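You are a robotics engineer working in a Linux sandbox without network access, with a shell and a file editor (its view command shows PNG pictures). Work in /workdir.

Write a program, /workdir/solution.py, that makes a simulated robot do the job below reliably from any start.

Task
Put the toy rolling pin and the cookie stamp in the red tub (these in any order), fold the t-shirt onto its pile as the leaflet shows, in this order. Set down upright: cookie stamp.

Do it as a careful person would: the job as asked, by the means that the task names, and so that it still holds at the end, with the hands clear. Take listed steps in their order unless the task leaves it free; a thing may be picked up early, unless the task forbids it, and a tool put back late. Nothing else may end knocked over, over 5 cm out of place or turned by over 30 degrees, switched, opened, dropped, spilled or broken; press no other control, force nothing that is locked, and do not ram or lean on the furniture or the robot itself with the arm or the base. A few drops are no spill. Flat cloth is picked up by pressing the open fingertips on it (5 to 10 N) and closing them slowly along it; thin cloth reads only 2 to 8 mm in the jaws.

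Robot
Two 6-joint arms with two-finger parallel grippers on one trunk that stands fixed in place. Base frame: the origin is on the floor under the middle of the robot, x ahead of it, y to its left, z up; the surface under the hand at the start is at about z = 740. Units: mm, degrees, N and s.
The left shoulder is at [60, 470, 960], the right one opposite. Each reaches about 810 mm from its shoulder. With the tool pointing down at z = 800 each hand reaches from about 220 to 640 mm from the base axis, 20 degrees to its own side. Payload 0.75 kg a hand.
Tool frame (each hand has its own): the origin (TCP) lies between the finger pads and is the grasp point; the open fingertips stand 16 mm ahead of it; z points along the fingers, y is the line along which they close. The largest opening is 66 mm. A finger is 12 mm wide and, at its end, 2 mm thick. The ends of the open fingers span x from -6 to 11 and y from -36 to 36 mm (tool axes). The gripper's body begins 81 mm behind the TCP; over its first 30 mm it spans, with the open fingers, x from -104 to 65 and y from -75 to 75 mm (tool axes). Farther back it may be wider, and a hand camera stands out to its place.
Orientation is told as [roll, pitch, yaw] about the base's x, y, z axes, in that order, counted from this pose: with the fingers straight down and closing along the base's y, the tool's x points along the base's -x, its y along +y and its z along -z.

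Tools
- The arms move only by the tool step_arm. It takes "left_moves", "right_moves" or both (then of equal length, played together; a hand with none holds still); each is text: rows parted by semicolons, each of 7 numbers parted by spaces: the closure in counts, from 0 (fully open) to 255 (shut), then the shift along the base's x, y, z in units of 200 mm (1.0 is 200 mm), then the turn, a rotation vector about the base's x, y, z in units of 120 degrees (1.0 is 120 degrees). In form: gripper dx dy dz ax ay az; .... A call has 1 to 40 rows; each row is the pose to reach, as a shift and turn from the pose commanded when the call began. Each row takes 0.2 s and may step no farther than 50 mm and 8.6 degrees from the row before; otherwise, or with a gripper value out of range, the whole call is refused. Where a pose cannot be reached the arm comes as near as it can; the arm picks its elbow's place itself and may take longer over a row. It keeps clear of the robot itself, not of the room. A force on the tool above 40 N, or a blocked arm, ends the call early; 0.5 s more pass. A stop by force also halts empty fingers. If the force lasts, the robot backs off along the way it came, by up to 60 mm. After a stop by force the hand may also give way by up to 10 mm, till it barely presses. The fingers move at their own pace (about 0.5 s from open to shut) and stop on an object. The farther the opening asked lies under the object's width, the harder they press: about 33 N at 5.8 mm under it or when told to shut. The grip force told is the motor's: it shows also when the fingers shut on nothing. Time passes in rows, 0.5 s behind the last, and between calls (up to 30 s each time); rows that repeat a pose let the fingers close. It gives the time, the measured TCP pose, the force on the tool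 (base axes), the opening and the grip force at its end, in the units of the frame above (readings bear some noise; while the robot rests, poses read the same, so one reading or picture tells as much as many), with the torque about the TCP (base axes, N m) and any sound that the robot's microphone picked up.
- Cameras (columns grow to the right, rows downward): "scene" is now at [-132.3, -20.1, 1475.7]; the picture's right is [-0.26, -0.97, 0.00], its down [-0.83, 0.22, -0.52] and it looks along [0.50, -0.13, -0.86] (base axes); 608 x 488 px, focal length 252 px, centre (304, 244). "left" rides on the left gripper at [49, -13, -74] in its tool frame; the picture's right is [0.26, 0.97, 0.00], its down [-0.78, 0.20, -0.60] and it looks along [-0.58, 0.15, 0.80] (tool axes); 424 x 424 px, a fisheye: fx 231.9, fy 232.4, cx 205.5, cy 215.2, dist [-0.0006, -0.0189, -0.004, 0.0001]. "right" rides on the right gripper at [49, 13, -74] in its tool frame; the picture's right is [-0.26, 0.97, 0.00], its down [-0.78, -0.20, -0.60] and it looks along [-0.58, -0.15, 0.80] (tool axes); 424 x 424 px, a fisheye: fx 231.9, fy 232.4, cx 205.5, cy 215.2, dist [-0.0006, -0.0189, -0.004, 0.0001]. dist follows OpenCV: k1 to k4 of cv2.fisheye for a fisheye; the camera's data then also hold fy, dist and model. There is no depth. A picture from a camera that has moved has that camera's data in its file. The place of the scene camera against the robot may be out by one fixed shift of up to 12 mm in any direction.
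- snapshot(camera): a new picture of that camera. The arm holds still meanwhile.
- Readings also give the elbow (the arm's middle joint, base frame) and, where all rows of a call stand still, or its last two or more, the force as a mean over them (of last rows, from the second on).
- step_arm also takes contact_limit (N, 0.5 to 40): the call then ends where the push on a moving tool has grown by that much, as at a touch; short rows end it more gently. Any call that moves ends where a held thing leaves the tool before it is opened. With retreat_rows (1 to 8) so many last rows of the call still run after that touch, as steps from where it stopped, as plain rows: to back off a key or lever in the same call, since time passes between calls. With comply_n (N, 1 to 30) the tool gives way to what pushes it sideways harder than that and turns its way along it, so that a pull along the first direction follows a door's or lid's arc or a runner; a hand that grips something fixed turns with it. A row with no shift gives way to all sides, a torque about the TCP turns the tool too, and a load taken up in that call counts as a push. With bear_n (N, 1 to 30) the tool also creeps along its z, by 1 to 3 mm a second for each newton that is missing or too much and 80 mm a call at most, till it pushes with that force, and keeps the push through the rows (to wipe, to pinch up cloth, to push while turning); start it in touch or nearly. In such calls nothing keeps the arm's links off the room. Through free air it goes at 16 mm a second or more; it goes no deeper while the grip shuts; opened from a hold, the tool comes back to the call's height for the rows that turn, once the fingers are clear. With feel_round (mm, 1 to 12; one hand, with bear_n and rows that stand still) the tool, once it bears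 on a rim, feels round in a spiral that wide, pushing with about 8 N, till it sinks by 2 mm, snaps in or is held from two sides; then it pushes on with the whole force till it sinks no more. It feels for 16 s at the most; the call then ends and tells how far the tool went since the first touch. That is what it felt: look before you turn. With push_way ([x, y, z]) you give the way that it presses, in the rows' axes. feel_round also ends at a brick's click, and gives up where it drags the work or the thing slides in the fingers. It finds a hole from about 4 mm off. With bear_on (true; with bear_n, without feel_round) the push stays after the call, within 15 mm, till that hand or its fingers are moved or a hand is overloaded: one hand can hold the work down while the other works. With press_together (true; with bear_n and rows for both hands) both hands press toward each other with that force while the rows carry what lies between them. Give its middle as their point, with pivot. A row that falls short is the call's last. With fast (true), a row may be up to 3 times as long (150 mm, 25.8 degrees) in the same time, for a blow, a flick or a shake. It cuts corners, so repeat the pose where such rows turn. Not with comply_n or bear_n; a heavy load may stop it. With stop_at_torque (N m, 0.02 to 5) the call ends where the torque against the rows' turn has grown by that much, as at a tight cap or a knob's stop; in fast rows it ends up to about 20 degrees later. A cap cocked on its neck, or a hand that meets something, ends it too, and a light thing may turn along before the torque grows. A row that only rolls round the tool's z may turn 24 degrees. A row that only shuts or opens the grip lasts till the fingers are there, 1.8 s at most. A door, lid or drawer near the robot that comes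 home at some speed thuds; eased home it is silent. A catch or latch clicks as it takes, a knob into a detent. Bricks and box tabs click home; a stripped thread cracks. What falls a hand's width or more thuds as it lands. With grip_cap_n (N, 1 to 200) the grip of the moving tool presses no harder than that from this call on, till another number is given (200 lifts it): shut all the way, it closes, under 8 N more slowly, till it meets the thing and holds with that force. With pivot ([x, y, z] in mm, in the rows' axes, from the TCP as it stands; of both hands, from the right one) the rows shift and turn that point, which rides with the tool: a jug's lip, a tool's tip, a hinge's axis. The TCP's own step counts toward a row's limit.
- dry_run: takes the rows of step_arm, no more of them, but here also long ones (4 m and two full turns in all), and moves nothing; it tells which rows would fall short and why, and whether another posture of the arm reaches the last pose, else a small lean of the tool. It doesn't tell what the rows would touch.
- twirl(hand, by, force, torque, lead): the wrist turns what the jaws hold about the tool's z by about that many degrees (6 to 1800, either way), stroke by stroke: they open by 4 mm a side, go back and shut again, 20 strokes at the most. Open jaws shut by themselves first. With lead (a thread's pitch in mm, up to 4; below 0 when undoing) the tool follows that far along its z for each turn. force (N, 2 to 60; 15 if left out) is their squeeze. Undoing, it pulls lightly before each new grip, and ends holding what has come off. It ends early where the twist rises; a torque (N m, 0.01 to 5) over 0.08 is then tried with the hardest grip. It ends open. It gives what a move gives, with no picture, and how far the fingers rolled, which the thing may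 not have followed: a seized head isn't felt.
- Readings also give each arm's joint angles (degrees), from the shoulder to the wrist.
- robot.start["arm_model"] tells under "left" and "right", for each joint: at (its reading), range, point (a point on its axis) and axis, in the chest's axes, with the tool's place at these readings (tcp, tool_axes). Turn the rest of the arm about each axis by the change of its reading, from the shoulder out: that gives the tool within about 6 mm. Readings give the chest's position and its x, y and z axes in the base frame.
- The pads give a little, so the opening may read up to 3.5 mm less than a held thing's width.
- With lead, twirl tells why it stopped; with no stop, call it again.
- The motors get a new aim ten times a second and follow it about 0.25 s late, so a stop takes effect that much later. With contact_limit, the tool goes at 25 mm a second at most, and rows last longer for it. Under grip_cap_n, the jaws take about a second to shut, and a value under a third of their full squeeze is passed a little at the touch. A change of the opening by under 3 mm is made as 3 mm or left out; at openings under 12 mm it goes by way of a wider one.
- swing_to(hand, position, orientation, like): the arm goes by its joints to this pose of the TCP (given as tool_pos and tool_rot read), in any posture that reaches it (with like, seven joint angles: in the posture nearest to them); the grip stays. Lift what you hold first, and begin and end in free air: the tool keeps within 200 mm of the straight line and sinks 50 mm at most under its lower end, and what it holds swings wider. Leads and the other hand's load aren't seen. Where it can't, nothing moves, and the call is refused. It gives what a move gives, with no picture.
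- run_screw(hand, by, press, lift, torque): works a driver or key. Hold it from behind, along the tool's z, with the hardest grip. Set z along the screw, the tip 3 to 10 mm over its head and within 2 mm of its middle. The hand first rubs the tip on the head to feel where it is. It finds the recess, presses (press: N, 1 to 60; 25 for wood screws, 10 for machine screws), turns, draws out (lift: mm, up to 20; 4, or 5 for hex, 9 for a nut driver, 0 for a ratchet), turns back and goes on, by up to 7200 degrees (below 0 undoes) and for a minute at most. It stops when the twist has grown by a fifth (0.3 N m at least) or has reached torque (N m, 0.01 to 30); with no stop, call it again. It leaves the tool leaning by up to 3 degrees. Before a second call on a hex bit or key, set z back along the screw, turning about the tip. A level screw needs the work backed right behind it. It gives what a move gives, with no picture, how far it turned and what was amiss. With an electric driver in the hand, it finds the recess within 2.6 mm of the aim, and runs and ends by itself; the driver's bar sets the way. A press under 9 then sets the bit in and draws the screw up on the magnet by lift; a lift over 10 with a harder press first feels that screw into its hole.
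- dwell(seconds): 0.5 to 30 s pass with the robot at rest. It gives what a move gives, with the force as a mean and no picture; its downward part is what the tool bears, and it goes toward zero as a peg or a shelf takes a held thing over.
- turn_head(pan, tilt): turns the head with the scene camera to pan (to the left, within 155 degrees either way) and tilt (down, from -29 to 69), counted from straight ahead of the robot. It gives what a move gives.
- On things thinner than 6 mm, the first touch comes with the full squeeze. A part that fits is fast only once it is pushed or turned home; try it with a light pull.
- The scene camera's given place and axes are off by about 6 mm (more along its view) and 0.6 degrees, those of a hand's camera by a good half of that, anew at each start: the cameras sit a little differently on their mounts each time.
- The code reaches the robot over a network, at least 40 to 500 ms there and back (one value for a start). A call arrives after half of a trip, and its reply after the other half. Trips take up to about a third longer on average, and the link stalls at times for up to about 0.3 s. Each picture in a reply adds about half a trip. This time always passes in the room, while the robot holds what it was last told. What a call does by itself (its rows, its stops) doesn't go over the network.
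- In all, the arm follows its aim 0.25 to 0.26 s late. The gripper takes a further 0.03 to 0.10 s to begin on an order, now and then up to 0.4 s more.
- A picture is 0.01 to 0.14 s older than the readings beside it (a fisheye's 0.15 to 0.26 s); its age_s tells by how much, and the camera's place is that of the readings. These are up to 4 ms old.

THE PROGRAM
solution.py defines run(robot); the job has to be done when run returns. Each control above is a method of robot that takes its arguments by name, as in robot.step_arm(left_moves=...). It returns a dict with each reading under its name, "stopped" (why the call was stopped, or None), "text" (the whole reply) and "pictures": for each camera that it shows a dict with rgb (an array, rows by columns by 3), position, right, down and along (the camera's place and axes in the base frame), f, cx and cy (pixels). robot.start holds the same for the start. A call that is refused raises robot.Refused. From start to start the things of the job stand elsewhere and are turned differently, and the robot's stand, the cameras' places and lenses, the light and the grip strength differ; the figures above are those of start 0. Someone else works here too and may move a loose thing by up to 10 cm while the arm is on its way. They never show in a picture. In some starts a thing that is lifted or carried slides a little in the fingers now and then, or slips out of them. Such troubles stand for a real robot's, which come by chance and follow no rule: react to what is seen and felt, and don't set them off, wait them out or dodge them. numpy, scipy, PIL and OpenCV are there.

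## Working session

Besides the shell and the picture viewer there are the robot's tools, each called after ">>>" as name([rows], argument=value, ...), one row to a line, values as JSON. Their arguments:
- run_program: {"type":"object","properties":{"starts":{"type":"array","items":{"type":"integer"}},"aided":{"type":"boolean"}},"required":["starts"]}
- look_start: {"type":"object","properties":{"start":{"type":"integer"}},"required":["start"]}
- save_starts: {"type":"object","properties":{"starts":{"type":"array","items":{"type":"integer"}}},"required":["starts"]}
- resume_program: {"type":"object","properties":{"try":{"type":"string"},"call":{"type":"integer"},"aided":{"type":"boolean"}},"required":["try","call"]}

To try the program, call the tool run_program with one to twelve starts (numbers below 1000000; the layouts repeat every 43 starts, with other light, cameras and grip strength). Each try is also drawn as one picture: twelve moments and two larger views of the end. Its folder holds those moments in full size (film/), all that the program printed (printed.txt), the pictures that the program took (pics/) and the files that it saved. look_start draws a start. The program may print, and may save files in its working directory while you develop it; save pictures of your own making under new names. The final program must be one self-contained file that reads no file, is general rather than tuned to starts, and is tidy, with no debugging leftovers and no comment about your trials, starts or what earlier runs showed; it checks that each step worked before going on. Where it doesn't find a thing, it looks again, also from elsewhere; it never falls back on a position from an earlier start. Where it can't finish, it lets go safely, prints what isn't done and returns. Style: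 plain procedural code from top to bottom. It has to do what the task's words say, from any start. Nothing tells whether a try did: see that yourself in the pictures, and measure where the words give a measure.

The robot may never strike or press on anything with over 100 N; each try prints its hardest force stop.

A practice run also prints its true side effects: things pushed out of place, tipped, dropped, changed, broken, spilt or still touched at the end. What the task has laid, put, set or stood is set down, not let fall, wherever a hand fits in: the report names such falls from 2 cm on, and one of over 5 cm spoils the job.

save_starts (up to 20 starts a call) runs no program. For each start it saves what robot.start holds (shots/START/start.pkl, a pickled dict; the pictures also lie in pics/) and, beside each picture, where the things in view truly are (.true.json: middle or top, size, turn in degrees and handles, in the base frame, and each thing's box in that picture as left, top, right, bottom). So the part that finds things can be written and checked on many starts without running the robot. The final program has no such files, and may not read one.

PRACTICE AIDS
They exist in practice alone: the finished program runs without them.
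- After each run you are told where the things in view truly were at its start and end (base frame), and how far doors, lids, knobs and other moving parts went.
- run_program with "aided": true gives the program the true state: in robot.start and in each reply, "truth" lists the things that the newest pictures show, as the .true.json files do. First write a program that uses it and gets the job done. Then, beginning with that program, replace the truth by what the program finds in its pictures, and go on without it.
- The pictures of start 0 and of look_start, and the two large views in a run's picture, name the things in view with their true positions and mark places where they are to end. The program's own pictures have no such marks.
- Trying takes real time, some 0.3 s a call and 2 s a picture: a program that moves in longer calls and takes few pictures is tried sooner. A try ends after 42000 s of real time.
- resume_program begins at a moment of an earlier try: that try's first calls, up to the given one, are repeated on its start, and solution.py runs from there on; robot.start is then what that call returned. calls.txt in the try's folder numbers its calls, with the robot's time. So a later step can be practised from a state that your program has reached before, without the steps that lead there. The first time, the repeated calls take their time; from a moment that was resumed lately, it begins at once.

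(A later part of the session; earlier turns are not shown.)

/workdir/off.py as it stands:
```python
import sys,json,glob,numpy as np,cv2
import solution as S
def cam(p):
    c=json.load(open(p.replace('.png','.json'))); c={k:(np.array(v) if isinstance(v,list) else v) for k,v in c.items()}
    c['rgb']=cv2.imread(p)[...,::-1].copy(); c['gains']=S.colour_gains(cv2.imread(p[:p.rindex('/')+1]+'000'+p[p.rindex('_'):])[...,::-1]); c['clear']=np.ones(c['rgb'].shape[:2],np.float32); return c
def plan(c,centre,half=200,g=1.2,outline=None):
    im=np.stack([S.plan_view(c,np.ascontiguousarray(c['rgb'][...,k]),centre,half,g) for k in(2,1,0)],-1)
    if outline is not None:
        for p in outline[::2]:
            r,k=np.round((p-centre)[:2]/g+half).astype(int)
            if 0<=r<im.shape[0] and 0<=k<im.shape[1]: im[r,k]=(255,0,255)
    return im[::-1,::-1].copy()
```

```bash
cd /workdir && sed -n 830,1200p solution.py
```

```text
        shape = [(outline - point) * (1, 1, 0) for outline in outlines]
        shape[0] = np.vstack([shape[0], shape[0] + (CLOTH + 3 - point[2]) * UP]) if point[2] > CLOTH + 5 else shape[0]
        seen = match(camera, tealness(camera), shape, point, 0, 30, 8, 95 if len(shape) == 1 else 135, blur=5)
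        shifts.append(seen.place - point)
        weights.append(max(seen.fit - 0.5, 0))
    if not any(weights):
        return None
    shift = np.average(shifts, 0, weights)
    for pose in grips.values():
        pose[:3] += shift
    return shift


def press(grips, force):
    """Lower the fingers onto the cloth; gives the points to aim at so that they press with that force."""
    move({hand: [way(pose[:3] + 14 * UP), way(pose[:3] - 5 * UP)] for hand, pose in grips.items()}, step=10, touching=True)
    return {hand: here(hand) - UP * np.clip((force - state.reply[hand + "_wrist_force"][2]) / 0.7, -3, 12) for hand in grips}


def pinch(grips, nudges, thickness=2.7, force=9):
    """Pinch the cloth through all its plies; a hand that catches too few tries again, shifted by its nudge."""
    empty = dict(grips)
    for attempt, enough in enumerate((thickness, 0.9 * thickness, 1.4)):
        low = press(empty, force + 2 * attempt)
        closing = ((0, 1), (1.2, 0.75), (0, 0.5), (1.2, 0.25), (0, 0), (-1.2, 0), (-2.4, 0), (-3.6, 0))
        if not move({hand: [way(low[hand] - deeper * UP, opening=share * pose[6]) for deeper, share in closing]
                     for hand, pose in empty.items()}, step=12, pressing=True):
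            move({hand: [way(opening=0), way(), way()] for hand in empty}, pressing=True)
        empty = {hand: pose for hand, pose in empty.items() if gap(hand) < enough}
        if not empty:
            return
        for hand, pose in empty.items():
            pose += np.r_[nudges[hand], 0, 0, 0, 4]
        move({hand: [way(opening=pose[6]), way(), way(at(here(hand), pose[2] + 20)), way(pose[:3] + 20 * UP)]
              for hand, pose in empty.items()}, step=20)
    raise Trouble("the t-shirt could not be pinched")


def carry(ways, step):
    move(ways, step)
    if state.reply["stopped"] or min(gap(hand) for hand in ways) < 1:
        raise Trouble("the t-shirt did not stay in the fingers")


def let_go(away, opening=26):
    """Open the jaws and draw the fingers out of the cloth, each hand toward its own side."""
    ways = {}
    for hand, side in away.items():
        point = here(hand)
        inward = np.clip(0.15 * (reach(hand, point) - 400), -20, 40) * unit(bearing(hand, point) + 180)
        ways[hand] = [way(opening=opening), way(point + 0.5 * UP), way(point + 12 * side + 12 * UP),
                      way(point + 20 * side + 48 * UP), way(point + 20 * side + inward + 115 * UP)]
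    move(ways, step=25, touching=True)


def take_hem(shirt):
    """Pinch the hem at the left fold line, first sliding the shirt nearer where the left hand could not hold it well.

    Gives the shirt as it then lies, and the hand's pose.
    """
    slid = False
    for _ in range(4):
        fold = shirt.point(*HEM_GRIP)
        shift = np.array([-np.clip(fold[0] - 290, 0, 31), -68 - fold[1], 0])
        if slid or shift[1] < 15:
            grips = {"left": grip_pose("left", fold, shirt.yaw, 40, 25)}
            if hover(grips, shirt.outlines) is not None:
                pinch(grips, {"left": 6 * unit(shirt.yaw)})
                return shirt, grips["left"]
        else:
            spot = shirt.point(36, 122)
            grips = {"left": grip_pose("left", spot, bearing("left", spot), 40, 42)}
            slid = hover(grips, shirt.outlines) is not None
            if slid:
                low, pose = press(grips, 7)["left"], grips["left"]
                end = way(low - 4 * UP + 1.1 * shift, pose[3] - 0.12 * shift[1], 0.6 * at(pose[4:6], 0))
                move({"left": [way(low), end]}, step=14, pressing=True)
        shirt = find_flat_shirt()
    raise Trouble("the t-shirt's hem is not where it was seen")


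def take_shoulder(shirt, hem):
    """Draw the shirt by its hem within the right hand's reach and pinch the shoulder at the same fold line."""
    shoulder = shirt.point(*SHOULDER_GRIP)
    pull = np.clip(1.4 * (reach("right", shoulder) - 650), 0, max(hem[0] - 280, 0)) * unit(heading(hem[:3] - shoulder))
    carry({"left": [way(at(hem, CLOTH + 14) + pull, lean=25 * unit(bearing("left", hem[:3] + pull)))]}, step=20)
    for shift in 50, 120:
        shirt = flat_shirt(look("scene"), (337, -60), shirt.point(337, -60) + pull, shirt.yaw, shift, 20, 200)
        grips = {"right": grip_pose("right", shirt.point(*SHOULDER_GRIP), shirt.yaw + 22, 40, 36)}
        if hover(grips, shirt.outlines) is not None:
            pinch(grips, {"right": -9 * unit(shirt.yaw)})
            return grips["right"]
        park("right")
    raise Trouble("the t-shirt's shoulder is not where it was seen")


def held_widths():
    """The strip's width at each of the hands that hold its left edge, or None if it is not in view."""
    hem, line = here("left"), here("right") - here("left")
    seen = trace_shirt(look("scene"), CLOTH + 8)
    if seen is None:
        return None
    along, leftward = ((seen.points - hem) @ unit(heading(line) + angle) for angle in (0, 90))
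    stations = [station for station in range(20, 280, 15) if np.any(np.abs(along - station) < 4)]
    if len(stations) < 12:
        return None
    cuts = [leftward[np.abs(along - station) < 4] for station in stations]
    slope, right = theilslopes([cut.min() for cut in cuts], stations, method="joint")[:2]
    left = np.median([cut.max() for cut in cuts[6:]])
    return left - right - slope * np.array([0, span(line)])


def laying_place(near, half, tub):
    """Middle and heading for the strip's left edge: as far to the left as the tub and the right hand's reach allow."""
    places = []
    for yaw in range(0, -15, -2):
        slope, far = np.tan(np.radians(yaw)), near + 2 * half * unit(yaw)[0]
        by_reach = SHOULDER["right"][1] + np.sqrt(730**2 - (far - SHOULDER["right"][0]) ** 2) - slope * (far - near)
        by_tub = tub.place[1] - 104 - slope * (tub.place[0] - 105 - near)
        places.append((at((near, min(by_reach, by_tub)), CLOTH) + half * unit(yaw), yaw))
    return max(places, key=lambda place: place[0][1])


def fold_sides_in(tub):
    """Lift the shirt by one fold line and lay it down to and fro, so that both sides turn to its back."""
    shirt = find_flat_shirt()
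    end_x = max(shirt.point(0, 0)[0] - 30, 310)
    shirt, left = take_hem(shirt)
    right = take_shoulder(shirt, left)
    hem, shoulder, clear = read_pose("left")[:3], right[:3], at(state.pose["left"][4:6], 0)
    start, half, first_yaw = (hem + shoulder) / 2, span(shoulder - hem) / 2 + 1, heading(shoulder - hem)
    end, last_yaw = laying_place(end_x, half, tub)

    def line(middle, yaw, out, height, left_lean):
        """Both hands' poses, each so far to the right of a line and so high over it."""
        ends = at(middle, CLOTH) + np.outer((-half, half), unit(yaw)) + np.outer(out, unit(yaw - 90)) + np.outer(height, UP)
        centre, taut = ends.mean(0), half * (ends[1] - ends[0]) / np.linalg.norm(ends[1] - ends[0])
        turned = heading(taut) - first_yaw
        return way(centre - taut, left[3] + turned, left_lean), way(centre + taut, right[3] + turned, 0)

    lift = [line(start, first_yaw, out, height, clear) for out, height in ((0, 40), (30, 160), (40, 290))]
    wider = np.array([-1.0, 8])
    for attempt in range(4):
        lay = [line(end, last_yaw, out + more_out * wider, height + more_up * wider, 25 * unit(-70))
               for out, height, more_out, more_up in TO_AND_FRO]
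        for lines in lift + lay[:1], lay[1:]:
            carry(dict(zip(HANDS, zip(*lines))), step=26)
        widths = held_widths()
        if widths is None or np.abs(widths - STRIP_WIDTH).max() < 6 + 2 * attempt:
            break
        lift, wider = lay[-2:0:-1], np.clip(wider + 0.6 * (STRIP_WIDTH - widths), -25, 45)
    let_go({hand: unit(last_yaw + 90) for hand in HANDS})


def measure_strip():
    """Axis, width and ends of the shirt with its sides folded in."""
    outlines = shirt_outlines(CLOTH + 10)
    outline = outlines[0]
    (left, left_yaw), (right, right_yaw) = (edge(outline, unit(0), unit(side), 0.2, 0.8) for side in (90, -90))
    yaw, middle = (left_yaw + right_yaw) / 2, at((left + right) / 2, CLOTH + 2)
    along = (outline - middle) @ unit(yaw)
    return SimpleNamespace(outlines=outlines, yaw=yaw, width=(left - right) @ unit(yaw + 90),
                           near=middle + along.min() * unit(yaw), far=middle + along.max() * unit(yaw))


def across(centre, yaw, half, leans, opening=None):
    """Poses for both hands on a line across the shirt, leaning toward each other."""
    return [way(centre + half * side + 8 * np.sin(np.radians(lean)) * UP, yaw - 90, -lean * side, opening)
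            for side, lean in zip((unit(yaw + 90), unit(yaw - 90)), leans)]


def laying_lines(pile, half):
    """The hands' way down onto the pile, kept within the left hand's reach, and how far that bends it."""
    lines, bent = [], 0
    for along, height in ONTO_PILE:
        centre = at(pile.place + along * unit(pile.yaw), PILE_TOP + height)
        left = centre + half * unit(pile.yaw + 90)
        short = max(reach("left", left) - min(751.5 + 0.25 * height, 785), 0)
        lines.append(across(centre - short * unit(bearing("left", left)), pile.yaw, half, CARRY_LEANS))
        bent = max(bent, short)
    return lines, bent


def fold_onto_pile(strip, pile):
    """Lift the strip by its middle and lay it on the pile, so that the hem comes to lie under the collar.

    The fingers hold the turned-in sides near their inner edges, or these would swing out as they hang.
    """
    if laying_lines(pile, 40)[1] > 40:
        raise Trouble("the pile could not be brought within reach of both hands")
    along = unit(strip.yaw)
    middle = (strip.near + strip.far) / 2 + 5 * along
    grips = dict(zip(HANDS, across(middle, strip.yaw, max(strip.width - 121, 35), PINCH_LEANS, BITE)))
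    grips["left"] = grip_pose("left", at(grips["left"], CLOTH + 2), strip.yaw - 90, BITE, PINCH_LEANS[0] + 1, PINCH_LEANS[0])
    shift = hover(grips, strip.outlines)
    if shift is None:
        raise Trouble("the half-folded t-shirt is not where it was seen")
    pile = SimpleNamespace(place=pile.place + shift + 3 * unit(pile.yaw + 90), yaw=pile.yaw)
    pinch(grips, {"left": 5 * unit(strip.yaw + 90), "right": 7 * unit(strip.yaw - 90)}, thickness=5.6, force=10)
    middle, half = (grips["left"] + grips["right"])[:3] / 2, span(grips["left"] - grips["right"]) / 2 + 5
    lift = [across(at(middle + out * along, CLOTH + height), strip.yaw, half, leans)
            for out, height, leans in ((0, 40, PINCH_LEANS), (10, 140, CARRY_LEANS), (-15, 240, CARRY_LEANS))]
    carry(dict(zip(HANDS, zip(*lift + laying_lines(pile, half)[0]))), step=45)
    let_go({hand: -unit(pile.yaw) for hand in HANDS}, opening=30)


def folded_outline(pile):
    """The folded shirt's outline, along and across the pile from its middle."""
    return (shirt_outlines(PACKET_TOP)[0] - pile.place) * (1, 1, 0) @ turn(pile.yaw * UP)


def square_up(pile):
    """While the folded shirt is too wide for the pile, nudge in the side that stands out more. Gives its outline."""
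    outline = folded_outline(pile)
    for deepest in 54, 48, 42:
        left, right = outline[:, 1].max() - FLANK, -outline[:, 1].min()
        if left + right < MOST_WIDTH and max(left, right) < MOST_SIDE:
            break
        facing = 90 if right > left else -90
        out, inward = outline @ unit(-facing), unit(pile.yaw + facing)
        middle = pile.place + np.clip(outline[out > out.max() - 15, 0].mean(), -50, 45) * unit(pile.yaw)
        path = ((out.max() + 12, 100), (out.max() + 12, -10), (100, -10), (92, 5), (deepest, 8), (95, 15), (105, 110))
        move({"right": [way(at(middle - off * inward, PILE_TOP + height), pile.yaw + facing, 30 * inward, 50)
                        for off, height in path]}, step=20, touching=True)
        outline = folded_outline(pile)
    return outline


# ---------------------------------------------------------------- the pile
# The left hand cannot reach the pile's place, so the pile is pushed to the shirt and afterwards back.

def find_pile(guess=(420, -520), shift=260):
    pile = search("pile", lambda camera: match(camera, yellowness(camera), PILE, at(guess, PILE_TOP - 13), 0, shift, 50, 150))
    pile.yaw -= 2.5
    return pile


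def feel_down(hand):
    """Lower the fingertips in small steps until they touch; gives their height."""
    for z in TABLE + 8, TABLE + 4, TABLE, TABLE - 4:
        if not go(hand, at(here(hand), z), step=12, touching=True) or state.reply[hand + "_wrist_force"][2] > 7:
            break
    return read_pose(hand)[2]


def push_pile(pile, goal, facing, most, clearance, lean):
    """Push the pile with the open fingertips at most so far along a smooth curve to the goal.

    The fingers feel for the table first and stay just over it, or they would ride up the lowest shirt.
    facing is the way of the push, counted from the collar's. Gives the pose that the pile should then have.
    """
    normal, twist, chord = pile.yaw + facing, goal.yaw - pile.yaw, goal.place - pile.place
    off = wrap(heading(chord) - normal - twist / 2)
    skew, length = np.clip(off, -8, 8), span(chord)
    shares, pace = np.linspace(0, min(most / length, 1), 5), min(most, length) / 4
    bow = (off - skew) * np.clip(length / 50 - 1, 0, 1)
    bends = np.clip(np.diff(twist * shares + 6 * bow * shares * (1 - shares)), -0.4 * pace, 0.4 * pace)
    offset = np.clip(220 * bends.mean() / pace + 3 * skew, -28, 28)
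    place, side = at(pile.place, TABLE + 8), 102 if facing == 180 else 90

    def fingers(back, height=0):
        point = place - (side + back) * unit(normal) + offset * unit(normal - 90) + height * UP
        return way(point, normal - 180 if facing == 180 else normal, lean * unit(normal), OPEN)

    for room, highest in (clearance, TABLE + 14), (clearance + 12, TABLE + 25):
        move({"right": [fingers(room, height) for height in (130, 45)]}, step=48)
        felt = feel_down("right")
        if felt < highest:
            break
    else:
        return pile
    place[2] = felt + np.clip(TABLE + 10 - felt, -1, 1)
    ways = [fingers(room), fingers(0)]
    for bend in bends:
        place, normal = place + pace * unit(normal + 1.5 * skew + bend / 2), normal + bend
        ways.append(fingers(0))
    move({"right": ways + [fingers(room), fingers(room + 8, 110)]}, step=15, touching=True)
    return SimpleNamespace(place=at(place, pile.place[2]), yaw=normal - facing)


def steer_pile(pile, goal, near_enough, facing, clearance, lean, find):
    """Push the pile sideways to the goal in stages, allowing each time for how it strayed before."""
    strayed, turned = np.zeros(3), 0
    for stage in range(7):
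        remaining = (goal.place[1] - pile.place[1]) * np.sign(facing)
        if remaining < near_enough:
            break
        target = SimpleNamespace(place=goal.place - strayed * (1, 0, 0), yaw=goal.yaw - turned)
        most = min(0.6 * remaining, 110) if remaining > 60 else remaining - 2
        expected = push_pile(pile, target, facing, most, clearance if stage == 0 else max(clearance, 28), lean)
        pile = find(expected)
        strayed = 0.4 * strayed + 0.5 * np.clip(pile.place - expected.place, -15, 15)
        turned = 0.4 * turned + 0.5 * np.clip(pile.yaw - expected.yaw, -7, 7)
    return pile


def fetch_pile(pile, strip):
    """Bring the pile beside the strip, turned so that both hands reach all over it."""
    beside = strip.outlines[0][np.abs(strip.outlines[0][:, 0] - 405) < 50]
    goal = SimpleNamespace(place=at((376, beside[:, 1].min() - 112), pile.place[2]), yaw=17)
    for _ in range(3):
        pile = steer_pile(pile, goal, 10, 90, 15, 15, lambda expected: find_pile(expected.place, 100))
        if laying_lines(pile, 40)[1] < 18 or pile.place[0] < goal.place[0] + 10:
            break
        pile = find_pile(push_pile(pile, goal, 180, pile.place[0] - goal.place[0], 25, 15).place, 100)
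    return pile


def return_pile(pile, home, outline):
    """Push the pile back to its place, following it by the outline of the shirt on top, or else by its own."""
    def find(expected):
        if outline is None:
            return find_pile(expected.place, 100)
        top = at(expected.place, PACKET_TOP)
        found = search("pile", lambda camera: match(camera, tealness(camera), [outline], top, expected.yaw, 90, 40, 150))
        return SimpleNamespace(place=at(found.place, home.place[2]), yaw=found.yaw)

    pile = steer_pile(pile, home, 17, -90, 38, 30, find)
    if span(home.place - pile.place) > 40 or abs(home.yaw - pile.yaw) > 22:
        raise Trouble("the pile is not back in its place")


# ---------------------------------------------------------------- the job

def begin(robot):
    state.robot, state.reply = robot, robot.start
    state.gains = {name: colour_gains(camera["rgb"]) for name, camera in robot.start["pictures"].items()}
    state.errors, state.head_error = {hand: np.zeros(6) for hand in HANDS}, np.zeros(3)
    state.pose = {hand: read_pose(hand) for hand in HANDS}
    state.drag = {hand: np.zeros(3) for hand in HANDS}
    state.sent = {hand: aim(hand, state.pose[hand], 0) for hand in HANDS}


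def clear_hands():
    """Lower what the hands still hold, let go of it and take them away."""
    shut = [hand for hand in HANDS if state.pose[hand][6] == 0]
    if shut:
        move({hand: [way(at(here(hand), min(here(hand)[2], PILE_TOP + 20)))] for hand in shut}, step=25, touching=True)
        move({hand: [way(opening=45), way()] for hand in shut}, touching=True)
    park(*HANDS)


def fold_shirt(tub):
    fold_sides_in(tub)
    strip, home = measure_strip(), find_pile()
    if abs(strip.width - PILE_SIZE[1] + 15) > 35:
        raise Trouble("the t-shirt's sides did not fold in")
    pile, outline = fetch_pile(home, strip), None
    try:
        fold_onto_pile(measure_strip(), pile)
        outline = square_up(pile)
    finally:
        clear_hands()
        return_pile(pile, home, outline)
    if np.abs(np.r_[outline.max(0)[:2], -outline.min(0)[:2]] - np.tile(PILE_SIZE / 2, 2)).max() > 28:
        raise Trouble("the t-shirt does not lie square on its pile")


def run(robot):
    begin(robot)
    to_do = ["put the toys in the tub", "fold the t-shirt onto its pile"]
    try:
        calibrate()
        tub = put_toys_in_tub()
        to_do.pop(0)
        fold_shirt(tub)
    except (Trouble, robot.Refused) as trouble:
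        print(f"Not done: {'; '.join(to_do)} ({trouble}).")
    clear_hands()
```

```bash
cd /workdir && grep -n "^ONTO_PILE" src_0*/d_shirt.py src/d_shirt.py; ls runs | tail -5; cat gr.py; python3 -m pyflakes solution.py 2>&1 | head
```

```text
src_066/d_shirt.py:9:ONTO_PILE = ((105, 207), (100, 182), (30, 127), (-35, 67), (-80, 18))
src_068/d_shirt.py:9:ONTO_PILE = ((105, 207), (100, 182), (30, 127), (-35, 67), (-80, 18))
src_080/d_shirt.py:9:ONTO_PILE = ((105, 207), (100, 182), (30, 127), (-35, 67), (-80, 18))
src_097/d_shirt.py:9:ONTO_PILE = ((105, 203), (100, 177), (33, 124), (-31, 66), (-75, 18))
src/d_shirt.py:9:ONTO_PILE = ((105, 203), (100, 177), (33, 124), (-31, 66), (-75, 18))
102_start216
103_start242
104_start220
105_start216
106_start242
from off import *
ims=[]
for d in sorted(glob.glob('runs/'+sys.argv[1]),key=lambda d:int(d.split('start')[-1])):
    ps=sorted(glob.glob(d+'/pics/*_scene.png')); col=[]; txt=''
    cs=[(p,S.trace_shirt(cam(p),S.PACKET_TOP)) for p in ps[-10:]]
    cs=[(p,t) for p,t in cs if t and t.fit<1.9 and np.ptp(t.points[:,0])<270] or [(ps[-1],S.trace_shirt(cam(ps[-1]),S.PACKET_TOP))]
    for p,t in cs[0],cs[-1]:
        c=cam(p); (x,y),(w,h),a=cv2.minAreaRect(t.points[:,:2].astype(np.float32))
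        if abs(S.wrap(a,180))>45: w,h=h,w
        im=plan(c,S.at((x,y),S.PACKET_TOP),55,2.6); col.append(im); txt+=f' {w:.0f}x{h:.0f}'
    cv2.putText(col[0],d.split('start')[-1],(2,11),0,.4,(255,255,255),1); ims.append(np.vstack(col)); print(d.split('start')[-1],txt,end=';')
cv2.imwrite('v/a.png',np.hstack(ims))
python3.13: No module named pyflakes
```

>>> run_program(starts=[258,260,263,265,268,271,274,277,280,283,285,287])

```text
start 258: the program ran to its end; ended at 271 s after 134 calls; force stops 0; side effects: none; picture: runs/107_start258/film.png
truly, at the start (base frame, mm): toy rolling pin middle [337.0, 117.0, 756.0], turned -70.0 degrees; kid tub top [505.0, 110.0, 744.0], turned -90.0 degrees; cookie stamp middle [446.0, -34.0, 771.0], turned -109.0 degrees; teal t-shirt middle [505.0, -240.0, 742.0], its own corners (two of the hem, then the upper outer ends) [[287.0, -107.0, 742.0], [314.0, -407.0, 743.0], [626.0, -460.0, 743.0], [586.0, -1.0, 743.0]], the middle of its top edge [684.0, -224.0, 742.0], 100% lying open; folded yellow t-shirt middle [425.0, -575.0, 770.0], turned -74.0 degrees; folded pink t-shirt middle [429.0, -565.0, 750.0], turned -77.0 degrees; red tub middle [505.0, 110.0, 762.0], turned -90.0 degrees
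truly, at the end (base frame, mm): toy rolling pin middle [508.0, 92.0, 760.0], turned 4.0 degrees; kid tub top [507.0, 103.0, 744.0], turned -91.0 degrees; cookie stamp middle [441.0, 118.0, 775.0], turned -100.0 degrees; teal t-shirt middle [415.0, -563.0, 797.0], its own corners (two of the hem, then the upper outer ends) [[483.0, -518.0, 785.0], [500.0, -573.0, 784.0], [452.0, -541.0, 796.0], [468.0, -614.0, 806.0]], the middle of its top edge [506.0, -546.0, 782.0], 25% lying open; hexagon cake middle [345.0, 510.0, 758.0], turned -90.0 degrees; folded yellow t-shirt middle [429.0, -564.0, 770.0], turned -79.0 degrees; folded pink t-shirt middle [433.0, -564.0, 750.0], turned -79.0 degrees; hexagon cake middle [345.0, 600.0, 758.0], turned -90.0 degrees; jam tart middle [365.0, -815.0, 750.0], turned -90.0 degrees; low wooden block middle [450.0, 620.0, 753.0], turned -90.0 degrees; chocolate brownie middle [455.0, -815.0, 751.0], turned -95.0 degrees; honey bun middle [365.0, -900.0, 752.0], turned -90.0 degrees; cake square middle [455.0, -900.0, 752.0], turned -86.0 degrees
truly, parts that move: white pastry box inner wall turns from 90 (shut) to 0 (open) degrees: 0 at the start, 0 to 0 on the way, 0 at the end; white pastry box wall top turns from 90 (shut) to 0 (open) degrees: -0 at the start, -0 to -0 on the way, -0 at the end

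start 260: the program ran to its end; ended at 262 s after 133 calls; force stops 0; side effects: none; picture: runs/107_start260/film.png
truly, at the start (base frame, mm): toy rolling pin middle [322.0, 210.0, 756.0], turned -102.0 degrees; kid tub top [505.0, 210.0, 744.0], turned -90.0 degrees; cookie stamp middle [468.0, 77.0, 771.0], turned -90.0 degrees; teal t-shirt middle [505.0, -140.0, 742.0], its own corners (two of the hem, then the upper outer ends) [[287.0, -7.0, 742.0], [314.0, -307.0, 743.0], [626.0, -360.0, 743.0], [586.0, 99.0, 743.0]], the middle of its top edge [684.0, -124.0, 742.0], 100% lying open; red tub middle [505.0, 210.0, 762.0], turned -90.0 degrees; hexagon cake middle [345.0, 610.0, 758.0], turned -90.0 degrees; birthday candle middle [474.0, 670.0, 775.0], turned -90.0 degrees; folded yellow t-shirt middle [426.0, -462.0, 770.0], turned -85.0 degrees; folded pink t-shirt middle [431.0, -455.0, 750.0], turned -87.0 degrees
truly, at the end (base frame, mm): toy rolling pin middle [500.0, 187.0, 760.0], turned 6.0 degrees; kid tub top [505.0, 202.0, 744.0], turned -90.0 degrees; cookie stamp middle [441.0, 219.0, 775.0], turned -77.0 degrees; teal t-shirt middle [401.0, -454.0, 796.0], its own corners (two of the hem, then the upper outer ends) [[451.0, -420.0, 789.0], [479.0, -498.0, 787.0], [420.0, -416.0, 796.0], [456.0, -501.0, 804.0]], the middle of its top edge [501.0, -445.0, 782.0], 27% lying open; jam tart middle [365.0, -715.0, 750.0], turned -90.0 degrees; hexagon cake middle [345.0, 610.0, 758.0], turned -90.0 degrees; chocolate brownie middle [455.0, -715.0, 751.0], turned -95.0 degrees; folded yellow t-shirt middle [419.0, -456.0, 770.0], turned -85.0 degrees; honey bun middle [365.0, -800.0, 752.0], turned -90.0 degrees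; folded pink t-shirt middle [425.0, -456.0, 750.0], turned -86.0 degrees; cake square middle [455.0, -800.0, 752.0], turned -86.0 degrees; hexagon cake middle [345.0, 700.0, 758.0], turned -90.0 degrees; birthday candle middle [474.0, 670.0, 775.0], turned -90.0 degrees; red tub middle [505.0, 202.0, 762.0], turned -90.0 degrees; white pastry box inner wall middle [440.0, -902.0, 741.0], turned to 0.0 degrees (shut 90.0, open 0.0); birthday candle middle [474.0, 720.0, 775.0], turned -90.0 degrees
truly, parts that move: white pastry box inner wall turns from 90 (shut) to 0 (open) degrees: 0 at the start, 0 to 0 on the way, 0 at the end; white pastry box right front ear turns from 90 (shut) to 0 (open) degrees: -0 at the start, -0 to -0 on the way, -0 at the end; white pastry box wall top turns from 90 (shut) to 0 (open) degrees: -0 at the start, -0 to -0 on the way, -0 at the end; white pastry box front wall turns from 90 (shut) to 0 (open) degrees: -0 at the start, -0 to -0 on the way, -0 at the end

start 263: the program ran to its end; ended at 328 s after 153 calls; force stops 0; side effects: none; picture: runs/107_start263/film.png
truly, at the start (base frame, mm): toy rolling pin middle [355.0, 86.0, 756.0], turned -82.0 degrees; kid tub top [555.0, 160.0, 744.0], turned -90.0 degrees; cookie stamp middle [492.0, 11.0, 771.0], turned -60.0 degrees; teal t-shirt middle [555.0, -189.0, 742.0], its own corners (two of the hem, then the upper outer ends) [[337.0, -57.0, 742.0], [364.0, -357.0, 743.0], [676.0, -410.0, 743.0], [635.0, 49.0, 743.0]], the middle of its top edge [734.0, -174.0, 742.0], 100% lying open; red tub middle [555.0, 160.0, 762.0], turned -90.0 degrees; folded yellow t-shirt middle [491.0, -555.0, 770.0], turned -83.0 degrees
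truly, at the end (base frame, mm): toy rolling pin middle [560.0, 144.0, 760.0], turned 5.0 degrees; kid tub top [555.0, 155.0, 744.0], turned -89.0 degrees; cookie stamp middle [492.0, 169.0, 775.0], turned -44.0 degrees; teal t-shirt middle [472.0, -543.0, 796.0], its own corners (two of the hem, then the upper outer ends) [[529.0, -514.0, 784.0], [537.0, -557.0, 784.0], [482.0, -506.0, 792.0], [547.0, -572.0, 805.0]], the middle of its top edge [575.0, -528.0, 782.0], 27% lying open; hexagon cake middle [395.0, 560.0, 758.0], turned -90.0 degrees; folded yellow t-shirt middle [484.0, -547.0, 770.0], turned -74.0 degrees; jam tart middle [415.0, -765.0, 750.0], turned -90.0 degrees; folded pink t-shirt middle [488.0, -546.0, 750.0], turned -75.0 degrees; hexagon cake middle [395.0, 650.0, 758.0], turned -90.0 degrees; chocolate brownie middle [505.0, -765.0, 751.0], turned -95.0 degrees; honey bun middle [415.0, -850.0, 752.0], turned -90.0 degrees; cake square middle [505.0, -850.0, 752.0], turned -86.0 degrees; low wooden block middle [500.0, 670.0, 753.0], turned -90.0 degrees; white pastry box inner wall middle [490.0, -951.0, 741.0], turned to 0.0 degrees (shut 90.0, open 0.0)
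truly, parts that move: white pastry box inner wall turns from 90 (shut) to 0 (open) degrees: 0 at the start, 0 to 0 on the way, 0 at the end; white pastry box wall top turns from 90 (shut) to 0 (open) degrees: -0 at the start, -0 to -0 on the way, -0 at the end; white pastry box front wall turns from 90 (shut) to 0 (open) degrees: -0 at the start, -0 to -0 on the way, -0 at the end

start 265: the program ran to its end; ended at 254 s after 131 calls; force stops 0; side effects: none; picture: runs/107_start265/film.png
truly, at the start (base frame, mm): toy rolling pin middle [317.0, 130.0, 756.0], turned -86.0 degrees; kid tub top [505.0, 210.0, 744.0], turned -90.0 degrees; cookie stamp middle [448.0, 100.0, 771.0], turned -117.0 degrees; teal t-shirt middle [505.0, -140.0, 742.0], its own corners (two of the hem, then the upper outer ends) [[287.0, -7.0, 742.0], [314.0, -307.0, 743.0], [626.0, -360.0, 743.0], [586.0, 99.0, 743.0]], the middle of its top edge [684.0, -124.0, 742.0], 100% lying open; red tub middle [505.0, 210.0, 762.0], turned -90.0 degrees
truly, at the end (base frame, mm): toy rolling pin middle [491.0, 185.0, 760.0], turned 6.0 degrees; kid tub top [506.0, 201.0, 744.0], turned -91.0 degrees; cookie stamp middle [444.0, 222.0, 775.0], turned -108.0 degrees; teal t-shirt middle [420.0, -531.0, 796.0], its own corners (two of the hem, then the upper outer ends) [[505.0, -556.0, 786.0], [472.0, -609.0, 793.0], [471.0, -565.0, 803.0], [453.0, -591.0, 807.0]], the middle of its top edge [514.0, -550.0, 789.0], 28% lying open; jam tart middle [365.0, -715.0, 750.0], turned -90.0 degrees; folded yellow t-shirt middle [425.0, -535.0, 770.0], turned -113.0 degrees; folded pink t-shirt middle [426.0, -541.0, 750.0], turned -113.0 degrees; hexagon cake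 middle [345.0, 610.0, 758.0], turned -90.0 degrees; chocolate brownie middle [455.0, -715.0, 751.0], turned -95.0 degrees; honey bun middle [365.0, -800.0, 752.0], turned -90.0 degrees; cake square middle [455.0, -800.0, 752.0], turned -86.0 degrees; hexagon cake middle [345.0, 700.0, 758.0], turned -90.0 degrees; birthday candle middle [474.0, 720.0, 775.0], turned -90.0 degrees; red tub middle [506.0, 201.0, 762.0], turned -91.0 degrees; white pastry box inner wall middle [440.0, -902.0, 741.0], turned to 0.0 degrees (shut 90.0, open 0.0); low wooden block middle [450.0, 720.0, 753.0], turned -90.0 degrees
truly, parts that move: white pastry box inner wall turns from 90 (shut) to 0 (open) degrees: 0 at the start, 0 to 0 on the way, 0 at the end; white pastry box right front ear turns from 90 (shut) to 0 (open) degrees: -0 at the start, -0 to -0 on the way, -0 at the end; white pastry box wall top turns from 90 (shut) to 0 (open) degrees: -0 at the start, -0 to -0 on the way, -0 at the end; white pastry box front wall turns from 90 (shut) to 0 (open) degrees: -0 at the start, -0 to -0 on the way, -0 at the end

start 268: the program ran to its end; ended at 321 s after 148 calls; force stops 0; side effects: none; picture: runs/107_start268/film.png
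truly, at the start (base frame, mm): toy rolling pin middle [327.0, 166.0, 756.0], turned 119.0 degrees; kid tub top [505.0, 160.0, 744.0], turned -90.0 degrees; cookie stamp middle [368.0, 19.0, 771.0], turned -51.0 degrees; teal t-shirt middle [505.0, -190.0, 742.0], its own corners (two of the hem, then the upper outer ends) [[287.0, -57.0, 742.0], [314.0, -357.0, 743.0], [626.0, -410.0, 743.0], [586.0, 49.0, 743.0]], the middle of its top edge [684.0, -174.0, 742.0], 100% lying open; red tub middle [505.0, 160.0, 762.0], turned -90.0 degrees
truly, at the end (base frame, mm): toy rolling pin middle [513.0, 145.0, 760.0], turned -177.0 degrees; kid tub top [505.0, 157.0, 744.0], turned -90.0 degrees; cookie stamp middle [438.0, 177.0, 775.0], turned -33.0 degrees; teal t-shirt middle [405.0, -574.0, 797.0], its own corners (two of the hem, then the upper outer ends) [[472.0, -556.0, 787.0], [474.0, -601.0, 785.0], [446.0, -580.0, 796.0], [452.0, -627.0, 806.0]], the middle of its top edge [501.0, -568.0, 790.0], 24% lying open; folded yellow t-shirt middle [414.0, -579.0, 770.0], turned -89.0 degrees; hexagon cake middle [345.0, 560.0, 758.0], turned -90.0 degrees; folded pink t-shirt middle [418.0, -584.0, 750.0], turned -90.0 degrees; jam tart middle [365.0, -765.0, 750.0], turned -90.0 degrees; hexagon cake middle [345.0, 650.0, 758.0], turned -90.0 degrees; chocolate brownie middle [455.0, -765.0, 751.0], turned -95.0 degrees; honey bun middle [365.0, -850.0, 752.0], turned -90.0 degrees; low wooden block middle [450.0, 670.0, 753.0], turned -90.0 degrees; cake square middle [455.0, -850.0, 752.0], turned -86.0 degrees; red tub middle [505.0, 157.0, 762.0], turned -90.0 degrees; white pastry box inner wall middle [440.0, -952.0, 741.0], turned to 0.0 degrees (shut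 90.0, open 0.0); t-shirt leaflet middle [706.0, -704.0, 873.0], turned -86.0 degrees
truly, parts that move: white pastry box inner wall turns from 90 (shut) to 0 (open) degrees: 0 at the start, 0 to 0 on the way, 0 at the end; white pastry box wall top turns from 90 (shut) to 0 (open) degrees: -0 at the start, -0 to -0 on the way, -0 at the end; white pastry box front wall turns from 90 (shut) to 0 (open) degrees: -0 at the start, -0 to -0 on the way, -0 at the end

start 271: the program ran to its end; ended at 306 s after 151 calls; force stops 0; side effects: none; picture: runs/107_start271/film.png
truly, at the start (base frame, mm): toy rolling pin middle [327.0, 151.0, 756.0], turned 67.0 degrees; kid tub top [505.0, 110.0, 744.0], turned -90.0 degrees; cookie stamp middle [442.0, -51.0, 771.0], turned -58.0 degrees; teal t-shirt middle [505.0, -240.0, 742.0], its own corners (two of the hem, then the upper outer ends) [[287.0, -107.0, 742.0], [314.0, -407.0, 743.0], [626.0, -460.0, 743.0], [586.0, -1.0, 743.0]], the middle of its top edge [684.0, -224.0, 742.0], 100% lying open; red tub middle [505.0, 110.0, 762.0], turned -90.0 degrees; folded yellow t-shirt middle [399.0, -598.0, 770.0], turned -88.0 degrees; folded pink t-shirt middle [405.0, -593.0, 750.0], turned -91.0 degrees; hexagon cake middle [345.0, 510.0, 758.0], turned -90.0 degrees
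truly, at the end (base frame, mm): toy rolling pin middle [510.0, 98.0, 760.0], turned -176.0 degrees; kid tub top [505.0, 110.0, 744.0], turned -90.0 degrees; cookie stamp middle [436.0, 131.0, 775.0], turned -46.0 degrees; teal t-shirt middle [399.0, -596.0, 796.0], its own corners (two of the hem, then the upper outer ends) [[487.0, -560.0, 789.0], [494.0, -651.0, 786.0], [408.0, -540.0, 799.0], [431.0, -661.0, 806.0]], the middle of its top edge [490.0, -613.0, 789.0], 25% lying open; folded yellow t-shirt middle [404.0, -588.0, 770.0], turned -90.0 degrees; hexagon cake middle [345.0, 510.0, 758.0], turned -90.0 degrees; folded pink t-shirt middle [407.0, -592.0, 750.0], turned -91.0 degrees; hexagon cake middle [345.0, 600.0, 758.0], turned -90.0 degrees; birthday candle middle [474.0, 570.0, 775.0], turned -90.0 degrees; jam tart middle [365.0, -815.0, 750.0], turned -90.0 degrees; low wooden block middle [450.0, 620.0, 753.0], turned -90.0 degrees; chocolate brownie middle [455.0, -815.0, 751.0], turned -95.0 degrees; honey bun middle [365.0, -900.0, 752.0], turned -90.0 degrees; cake square middle [455.0, -900.0, 752.0], turned -86.0 degrees; t-shirt leaflet middle [683.0, -751.0, 873.0], turned -82.0 degrees
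truly, parts that move: white pastry box inner wall turns from 90 (shut) to 0 (open) degrees: 0 at the start, 0 to 0 on the way, 0 at the end; white pastry box wall top turns from 90 (shut) to 0 (open) degrees: -0 at the start, -0 to -0 on the way, -0 at the end

start 274: the program ran to its end; ended at 283 s after 146 calls; force stops 0; side effects: none; picture: runs/107_start274/film.png
truly, at the start (base frame, mm): toy rolling pin middle [282.0, 118.0, 756.0], turned -81.0 degrees; kid tub top [455.0, 160.0, 744.0], turned -90.0 degrees; cookie stamp middle [383.0, 33.0, 771.0], turned -99.0 degrees; teal t-shirt middle [455.0, -189.0, 742.0], its own corners (two of the hem, then the upper outer ends) [[237.0, -57.0, 742.0], [264.0, -357.0, 743.0], [576.0, -410.0, 743.0], [535.0, 49.0, 743.0]], the middle of its top edge [634.0, -174.0, 742.0], 100% lying open; red tub middle [455.0, 160.0, 762.0], turned -90.0 degrees; folded yellow t-shirt middle [383.0, -549.0, 770.0], turned -117.0 degrees; folded pink t-shirt middle [385.0, -547.0, 750.0], turned -120.0 degrees
truly, at the end (base frame, mm): toy rolling pin middle [457.0, 148.0, 760.0], turned 3.0 degrees; kid tub top [455.0, 159.0, 744.0], turned -90.0 degrees; cookie stamp middle [393.0, 180.0, 775.0], turned -86.0 degrees; teal t-shirt middle [375.0, -541.0, 795.0], its own corners (two of the hem, then the upper outer ends) [[463.0, -564.0, 784.0], [415.0, -632.0, 792.0], [402.0, -593.0, 787.0], [403.0, -601.0, 801.0]], the middle of its top edge [463.0, -583.0, 785.0], 28% lying open; folded yellow t-shirt middle [386.0, -542.0, 770.0], turned -119.0 degrees; folded pink t-shirt middle [382.0, -548.0, 750.0], turned -119.0 degrees; hexagon cake middle [295.0, 560.0, 758.0], turned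 -90.0 degrees; jam tart middle [315.0, -765.0, 750.0], turned -90.0 degrees; chocolate brownie middle [405.0, -765.0, 751.0], turned -95.0 degrees; birthday candle middle [424.0, 620.0, 775.0], turned -90.0 degrees; hexagon cake middle [295.0, 650.0, 758.0], turned -90.0 degrees; honey bun middle [315.0, -850.0, 752.0], turned -90.0 degrees; cake square middle [405.0, -850.0, 752.0], turned -86.0 degrees; low wooden block middle [400.0, 670.0, 753.0], turned -90.0 degrees; t-shirt leaflet middle [648.0, -669.0, 873.0], turned -84.0 degrees; red tub middle [455.0, 159.0, 762.0], turned -90.0 degrees
truly, parts that move: white pastry box inner wall turns from 90 (shut) to 0 (open) degrees: 0 at the start, 0 to 0 on the way, 0 at the end; white pastry box wall top turns from 90 (shut) to 0 (open) degrees: -0 at the start, -0 to -0 on the way, -0 at the end

start 277: the program ran to its end; ended at 387 s after 187 calls; force stops 0; side effects: none; picture: runs/107_start277/film.png
truly, at the start (base frame, mm): toy rolling pin middle [284.0, 159.0, 756.0], turned -68.0 degrees; kid tub top [455.0, 160.0, 744.0], turned -90.0 degrees; cookie stamp middle [306.0, -7.0, 771.0], turned -73.0 degrees; teal t-shirt middle [455.0, -190.0, 742.0], its own corners (two of the hem, then the upper outer ends) [[237.0, -57.0, 742.0], [264.0, -357.0, 743.0], [576.0, -410.0, 743.0], [536.0, 49.0, 743.0]], the middle of its top edge [634.0, -174.0, 742.0], 100% lying open; red tub middle [455.0, 160.0, 762.0], turned -90.0 degrees
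truly, at the end (base frame, mm): toy rolling pin middle [460.0, 150.0, 760.0], turned 4.0 degrees; kid tub top [457.0, 161.0, 744.0], turned -90.0 degrees; cookie stamp middle [389.0, 177.0, 775.0], turned -49.0 degrees; teal t-shirt middle [373.0, -555.0, 795.0], its own corners (two of the hem, then the upper outer ends) [[448.0, -507.0, 788.0], [473.0, -597.0, 786.0], [402.0, -556.0, 792.0], [426.0, -596.0, 805.0]], the middle of its top edge [470.0, -540.0, 782.0], 27% lying open; folded yellow t-shirt middle [381.0, -548.0, 770.0], turned -78.0 degrees; folded pink t-shirt middle [383.0, -548.0, 750.0], turned -78.0 degrees; hexagon cake middle [295.0, 560.0, 758.0], turned -90.0 degrees; jam tart middle [315.0, -765.0, 750.0], turned -90.0 degrees; chocolate brownie middle [405.0, -765.0, 751.0], turned -95.0 degrees; hexagon cake middle [295.0, 650.0, 758.0], turned -90.0 degrees; honey bun middle [315.0, -850.0, 752.0], turned -90.0 degrees; cake square middle [405.0, -850.0, 752.0], turned -86.0 degrees; low wooden block middle [400.0, 670.0, 753.0], turned -90.0 degrees; t-shirt leaflet middle [668.0, -669.0, 873.0], turned -89.0 degrees; red tub middle [457.0, 161.0, 762.0], turned -90.0 degrees; white pastry box inner wall middle [390.0, -952.0, 741.0], turned to 0.0 degrees (shut 90.0, open 0.0)
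truly, parts that move: white pastry box inner wall turns from 90 (shut) to 0 (open) degrees: 0 at the start, 0 to 0 on the way, 0 at the end; white pastry box wall top turns from 90 (shut) to 0 (open) degrees: -0 at the start, -0 to -0 on the way, -0 at the end; white pastry box front wall turns from 90 (shut) to 0 (open) degrees: -0 at the start, -0 to -0 on the way, -0 at the end

start 280: the program ran to its end; ended at 307 s after 152 calls; force stops 0; side effects: none; picture: runs/107_start280/film.png
truly, at the start (base frame, mm): toy rolling pin middle [304.0, 53.0, 756.0], turned -83.0 degrees; kid tub top [505.0, 110.0, 744.0], turned -90.0 degrees; cookie stamp middle [483.0, 0.0, 771.0], turned -78.0 degrees; teal t-shirt middle [505.0, -240.0, 742.0], its own corners (two of the hem, then the upper outer ends) [[287.0, -107.0, 742.0], [314.0, -407.0, 743.0], [626.0, -460.0, 743.0], [586.0, -1.0, 743.0]], the middle of its top edge [684.0, -224.0, 742.0], 100% lying open; red tub middle [505.0, 110.0, 762.0], turned -90.0 degrees
truly, at the end (base frame, mm): toy rolling pin middle [504.0, 99.0, 760.0], turned 3.0 degrees; kid tub top [506.0, 107.0, 744.0], turned -90.0 degrees; cookie stamp middle [437.0, 133.0, 775.0], turned -73.0 degrees; teal t-shirt middle [397.0, -620.0, 795.0], its own corners (two of the hem, then the upper outer ends) [[464.0, -621.0, 782.0], [475.0, -674.0, 792.0], [420.0, -576.0, 799.0], [444.0, -665.0, 805.0]], the middle of its top edge [480.0, -642.0, 786.0], 25% lying open; folded yellow t-shirt middle [403.0, -622.0, 770.0], turned -100.0 degrees; hexagon cake middle [345.0, 510.0, 758.0], turned -90.0 degrees; folded pink t-shirt middle [407.0, -627.0, 750.0], turned -100.0 degrees; hexagon cake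 middle [345.0, 600.0, 758.0], turned -90.0 degrees; birthday candle middle [474.0, 570.0, 775.0], turned -90.0 degrees; jam tart middle [365.0, -815.0, 750.0], turned -90.0 degrees; low wooden block middle [450.0, 620.0, 753.0], turned -90.0 degrees; chocolate brownie middle [455.0, -815.0, 751.0], turned -95.0 degrees; honey bun middle [365.0, -900.0, 752.0], turned -90.0 degrees; cake square middle [455.0, -900.0, 752.0], turned -86.0 degrees; t-shirt leaflet middle [681.0, -711.0, 873.0], turned -81.0 degrees
truly, parts that move: white pastry box inner wall turns from 90 (shut) to 0 (open) degrees: 0 at the start, 0 to 0 on the way, 0 at the end; white pastry box front wall turns from 90 (shut) to 0 (open) degrees: -0 at the start, -0 to -0 on the way, -0 at the end; white pastry box right front ear turns from 90 (shut) to 0 (open) degrees: -0 at the start, -0 to -0 on the way, -0 at the end

start 283: the program ran to its end; ended at 318 s after 150 calls; force stops 0; side effects: none; picture: runs/107_start283/film.png
truly, at the start (base frame, mm): toy rolling pin middle [356.0, 86.0, 756.0], turned -78.0 degrees; kid tub top [555.0, 160.0, 744.0], turned -90.0 degrees; cookie stamp middle [444.0, 9.0, 771.0], turned -102.0 degrees; teal t-shirt middle [555.0, -190.0, 742.0], its own corners (two of the hem, then the upper outer ends) [[337.0, -57.0, 742.0], [364.0, -357.0, 743.0], [676.0, -410.0, 743.0], [636.0, 49.0, 743.0]], the middle of its top edge [734.0, -174.0, 742.0], 100% lying open; red tub middle [555.0, 160.0, 762.0], turned -90.0 degrees
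truly, at the end (base frame, mm): toy rolling pin middle [562.0, 146.0, 760.0], turned 4.0 degrees; kid tub top [555.0, 160.0, 744.0], turned -90.0 degrees; cookie stamp middle [489.0, 176.0, 775.0], turned -86.0 degrees; teal t-shirt middle [487.0, -533.0, 798.0], its own corners (two of the hem, then the upper outer ends) [[565.0, -528.0, 782.0], [533.0, -608.0, 793.0], [521.0, -534.0, 800.0], [509.0, -601.0, 808.0]], the middle of its top edge [571.0, -564.0, 782.0], 26% lying open; hexagon cake middle [395.0, 560.0, 758.0], turned -90.0 degrees; jam tart middle [415.0, -765.0, 750.0], turned -90.0 degrees; folded yellow t-shirt middle [500.0, -541.0, 770.0], turned -111.0 degrees; folded pink t-shirt middle [501.0, -548.0, 750.0], turned -111.0 degrees; hexagon cake middle [395.0, 650.0, 758.0], turned -90.0 degrees; chocolate brownie middle [505.0, -765.0, 751.0], turned -95.0 degrees; honey bun middle [415.0, -850.0, 752.0], turned -90.0 degrees; birthday candle middle [524.0, 620.0, 775.0], turned -90.0 degrees; cake square middle [505.0, -850.0, 752.0], turned -86.0 degrees; low wooden block middle [500.0, 670.0, 753.0], turned -90.0 degrees
truly, parts that move: white pastry box inner wall turns from 90 (shut) to 0 (open) degrees: 0 at the start, 0 to 0 on the way, 0 at the end; white pastry box wall top turns from 90 (shut) to 0 (open) degrees: -0 at the start, -0 to -0 on the way, -0 at the end; white pastry box front wall turns from 90 (shut) to 0 (open) degrees: -0 at the start, -0 to -0 on the way, -0 at the end

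start 285: the program ran to its end; ended at 341 s after 160 calls; force stops 1, the hardest at 46 N; side effects: none; picture: runs/107_start285/film.png
truly, at the start (base frame, mm): toy rolling pin middle [357.0, 127.0, 756.0], turned -95.0 degrees; kid tub top [555.0, 160.0, 744.0], turned -90.0 degrees; cookie stamp middle [508.0, 2.0, 771.0], turned -89.0 degrees; teal t-shirt middle [555.0, -190.0, 742.0], its own corners (two of the hem, then the upper outer ends) [[337.0, -57.0, 742.0], [364.0, -357.0, 743.0], [676.0, -410.0, 743.0], [636.0, 49.0, 743.0]], the middle of its top edge [734.0, -174.0, 742.0], 100% lying open; red tub middle [555.0, 160.0, 762.0], turned -90.0 degrees
truly, at the end (base frame, mm): toy rolling pin middle [551.0, 142.0, 760.0], turned 5.0 degrees; kid tub top [554.0, 157.0, 744.0], turned -89.0 degrees; cookie stamp middle [489.0, 175.0, 775.0], turned -76.0 degrees; teal t-shirt middle [519.0, -573.0, 795.0], its own corners (two of the hem, then the upper outer ends) [[587.0, -531.0, 788.0], [598.0, -551.0, 790.0], [539.0, -563.0, 785.0], [590.0, -571.0, 798.0]], the middle of its top edge [609.0, -546.0, 784.0], 27% lying open; hexagon cake middle [395.0, 560.0, 758.0], turned -90.0 degrees; jam tart middle [415.0, -765.0, 750.0], turned -90.0 degrees; folded yellow t-shirt middle [531.0, -566.0, 770.0], turned -63.0 degrees; hexagon cake middle [395.0, 650.0, 758.0], turned -90.0 degrees; chocolate brownie middle [505.0, -765.0, 751.0], turned -95.0 degrees; folded pink t-shirt middle [536.0, -567.0, 750.0], turned -62.0 degrees; honey bun middle [415.0, -850.0, 752.0], turned -90.0 degrees; cake square middle [505.0, -850.0, 752.0], turned -86.0 degrees; low wooden block middle [500.0, 670.0, 753.0], turned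 -90.0 degrees; white pastry box inner wall middle [490.0, -952.0, 741.0], turned to 0.0 degrees (shut 90.0, open 0.0)
truly, parts that move: white pastry box inner wall turns from 90 (shut) to 0 (open) degrees: 0 at the start, 0 to 0 on the way, 0 at the end; white pastry box front wall turns from 90 (shut) to 0 (open) degrees: -0 at the start, -0 to -0 on the way, -0 at the end

start 287: the program ran to its end; ended at 306 s after 148 calls; force stops 0; side effects: none; picture: runs/107_start287/film.png
truly, at the start (base frame, mm): toy rolling pin middle [347.0, 122.0, 756.0], turned -91.0 degrees; kid tub top [555.0, 160.0, 744.0], turned -90.0 degrees; cookie stamp middle [417.0, -14.0, 771.0], turned -85.0 degrees; teal t-shirt middle [555.0, -190.0, 742.0], its own corners (two of the hem, then the upper outer ends) [[337.0, -57.0, 742.0], [364.0, -357.0, 743.0], [676.0, -410.0, 743.0], [636.0, 49.0, 743.0]], the middle of its top edge [734.0, -174.0, 742.0], 100% lying open; red tub middle [555.0, 160.0, 762.0], turned -90.0 degrees
truly, at the end (base frame, mm): toy rolling pin middle [555.0, 143.0, 760.0], turned 4.0 degrees; kid tub top [557.0, 155.0, 744.0], turned -90.0 degrees; cookie stamp middle [490.0, 173.0, 775.0], turned -66.0 degrees; teal t-shirt middle [498.0, -564.0, 797.0], its own corners (two of the hem, then the upper outer ends) [[563.0, -566.0, 789.0], [582.0, -603.0, 786.0], [532.0, -561.0, 794.0], [541.0, -621.0, 801.0]], the middle of its top edge [598.0, -579.0, 790.0], 25% lying open; hexagon cake middle [395.0, 560.0, 758.0], turned -90.0 degrees; jam tart middle [415.0, -765.0, 750.0], turned -90.0 degrees; folded yellow t-shirt middle [504.0, -565.0, 770.0], turned -93.0 degrees; folded pink t-shirt middle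 [508.0, -570.0, 750.0], turned -93.0 degrees; hexagon cake middle [395.0, 650.0, 758.0], turned -90.0 degrees; chocolate brownie middle [505.0, -765.0, 751.0], turned -95.0 degrees; honey bun middle [415.0, -850.0, 752.0], turned -90.0 degrees; cake square middle [505.0, -850.0, 752.0], turned -86.0 degrees; low wooden block middle [500.0, 670.0, 753.0], turned -90.0 degrees
truly, parts that move: white pastry box inner wall turns from 90 (shut) to 0 (open) degrees: 0 at the start, 0 to 0 on the way, 0 at the end; white pastry box wall top turns from 90 (shut) to 0 (open) degrees: -0 at the start, -0 to -0 on the way, -0 at the end; white pastry box front wall turns from 90 (shut) to 0 (open) degrees: -0 at the start, -0 to -0 on the way, -0 at the end
```

```bash
cd /workdir && python3 gr.py '107_*'; echo; for d in runs/107_*; do echo -n "$d: "; cat $d/printed.txt | head -3; echo; done
```

```text
258  191x166 191x177;260  201x174 202x178;263  195x175 196x187;265  188x207 196x200;268  201x162 203x166;271  204x171 211x180;274  196x186 195x182;277  198x179 197x190;280  191x177 195x181;283  198x172 203x169;285  188x179 190x183;287  191x164 193x168;
runs/107_start258: 
runs/107_start260: 
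runs/107_start263: 
runs/107_start265: 
runs/107_start268: 
runs/107_start271: 
runs/107_start274: 
runs/107_start277: 
runs/107_start280: 
runs/107_start283: 
runs/107_start285: 
runs/107_start287: 
```

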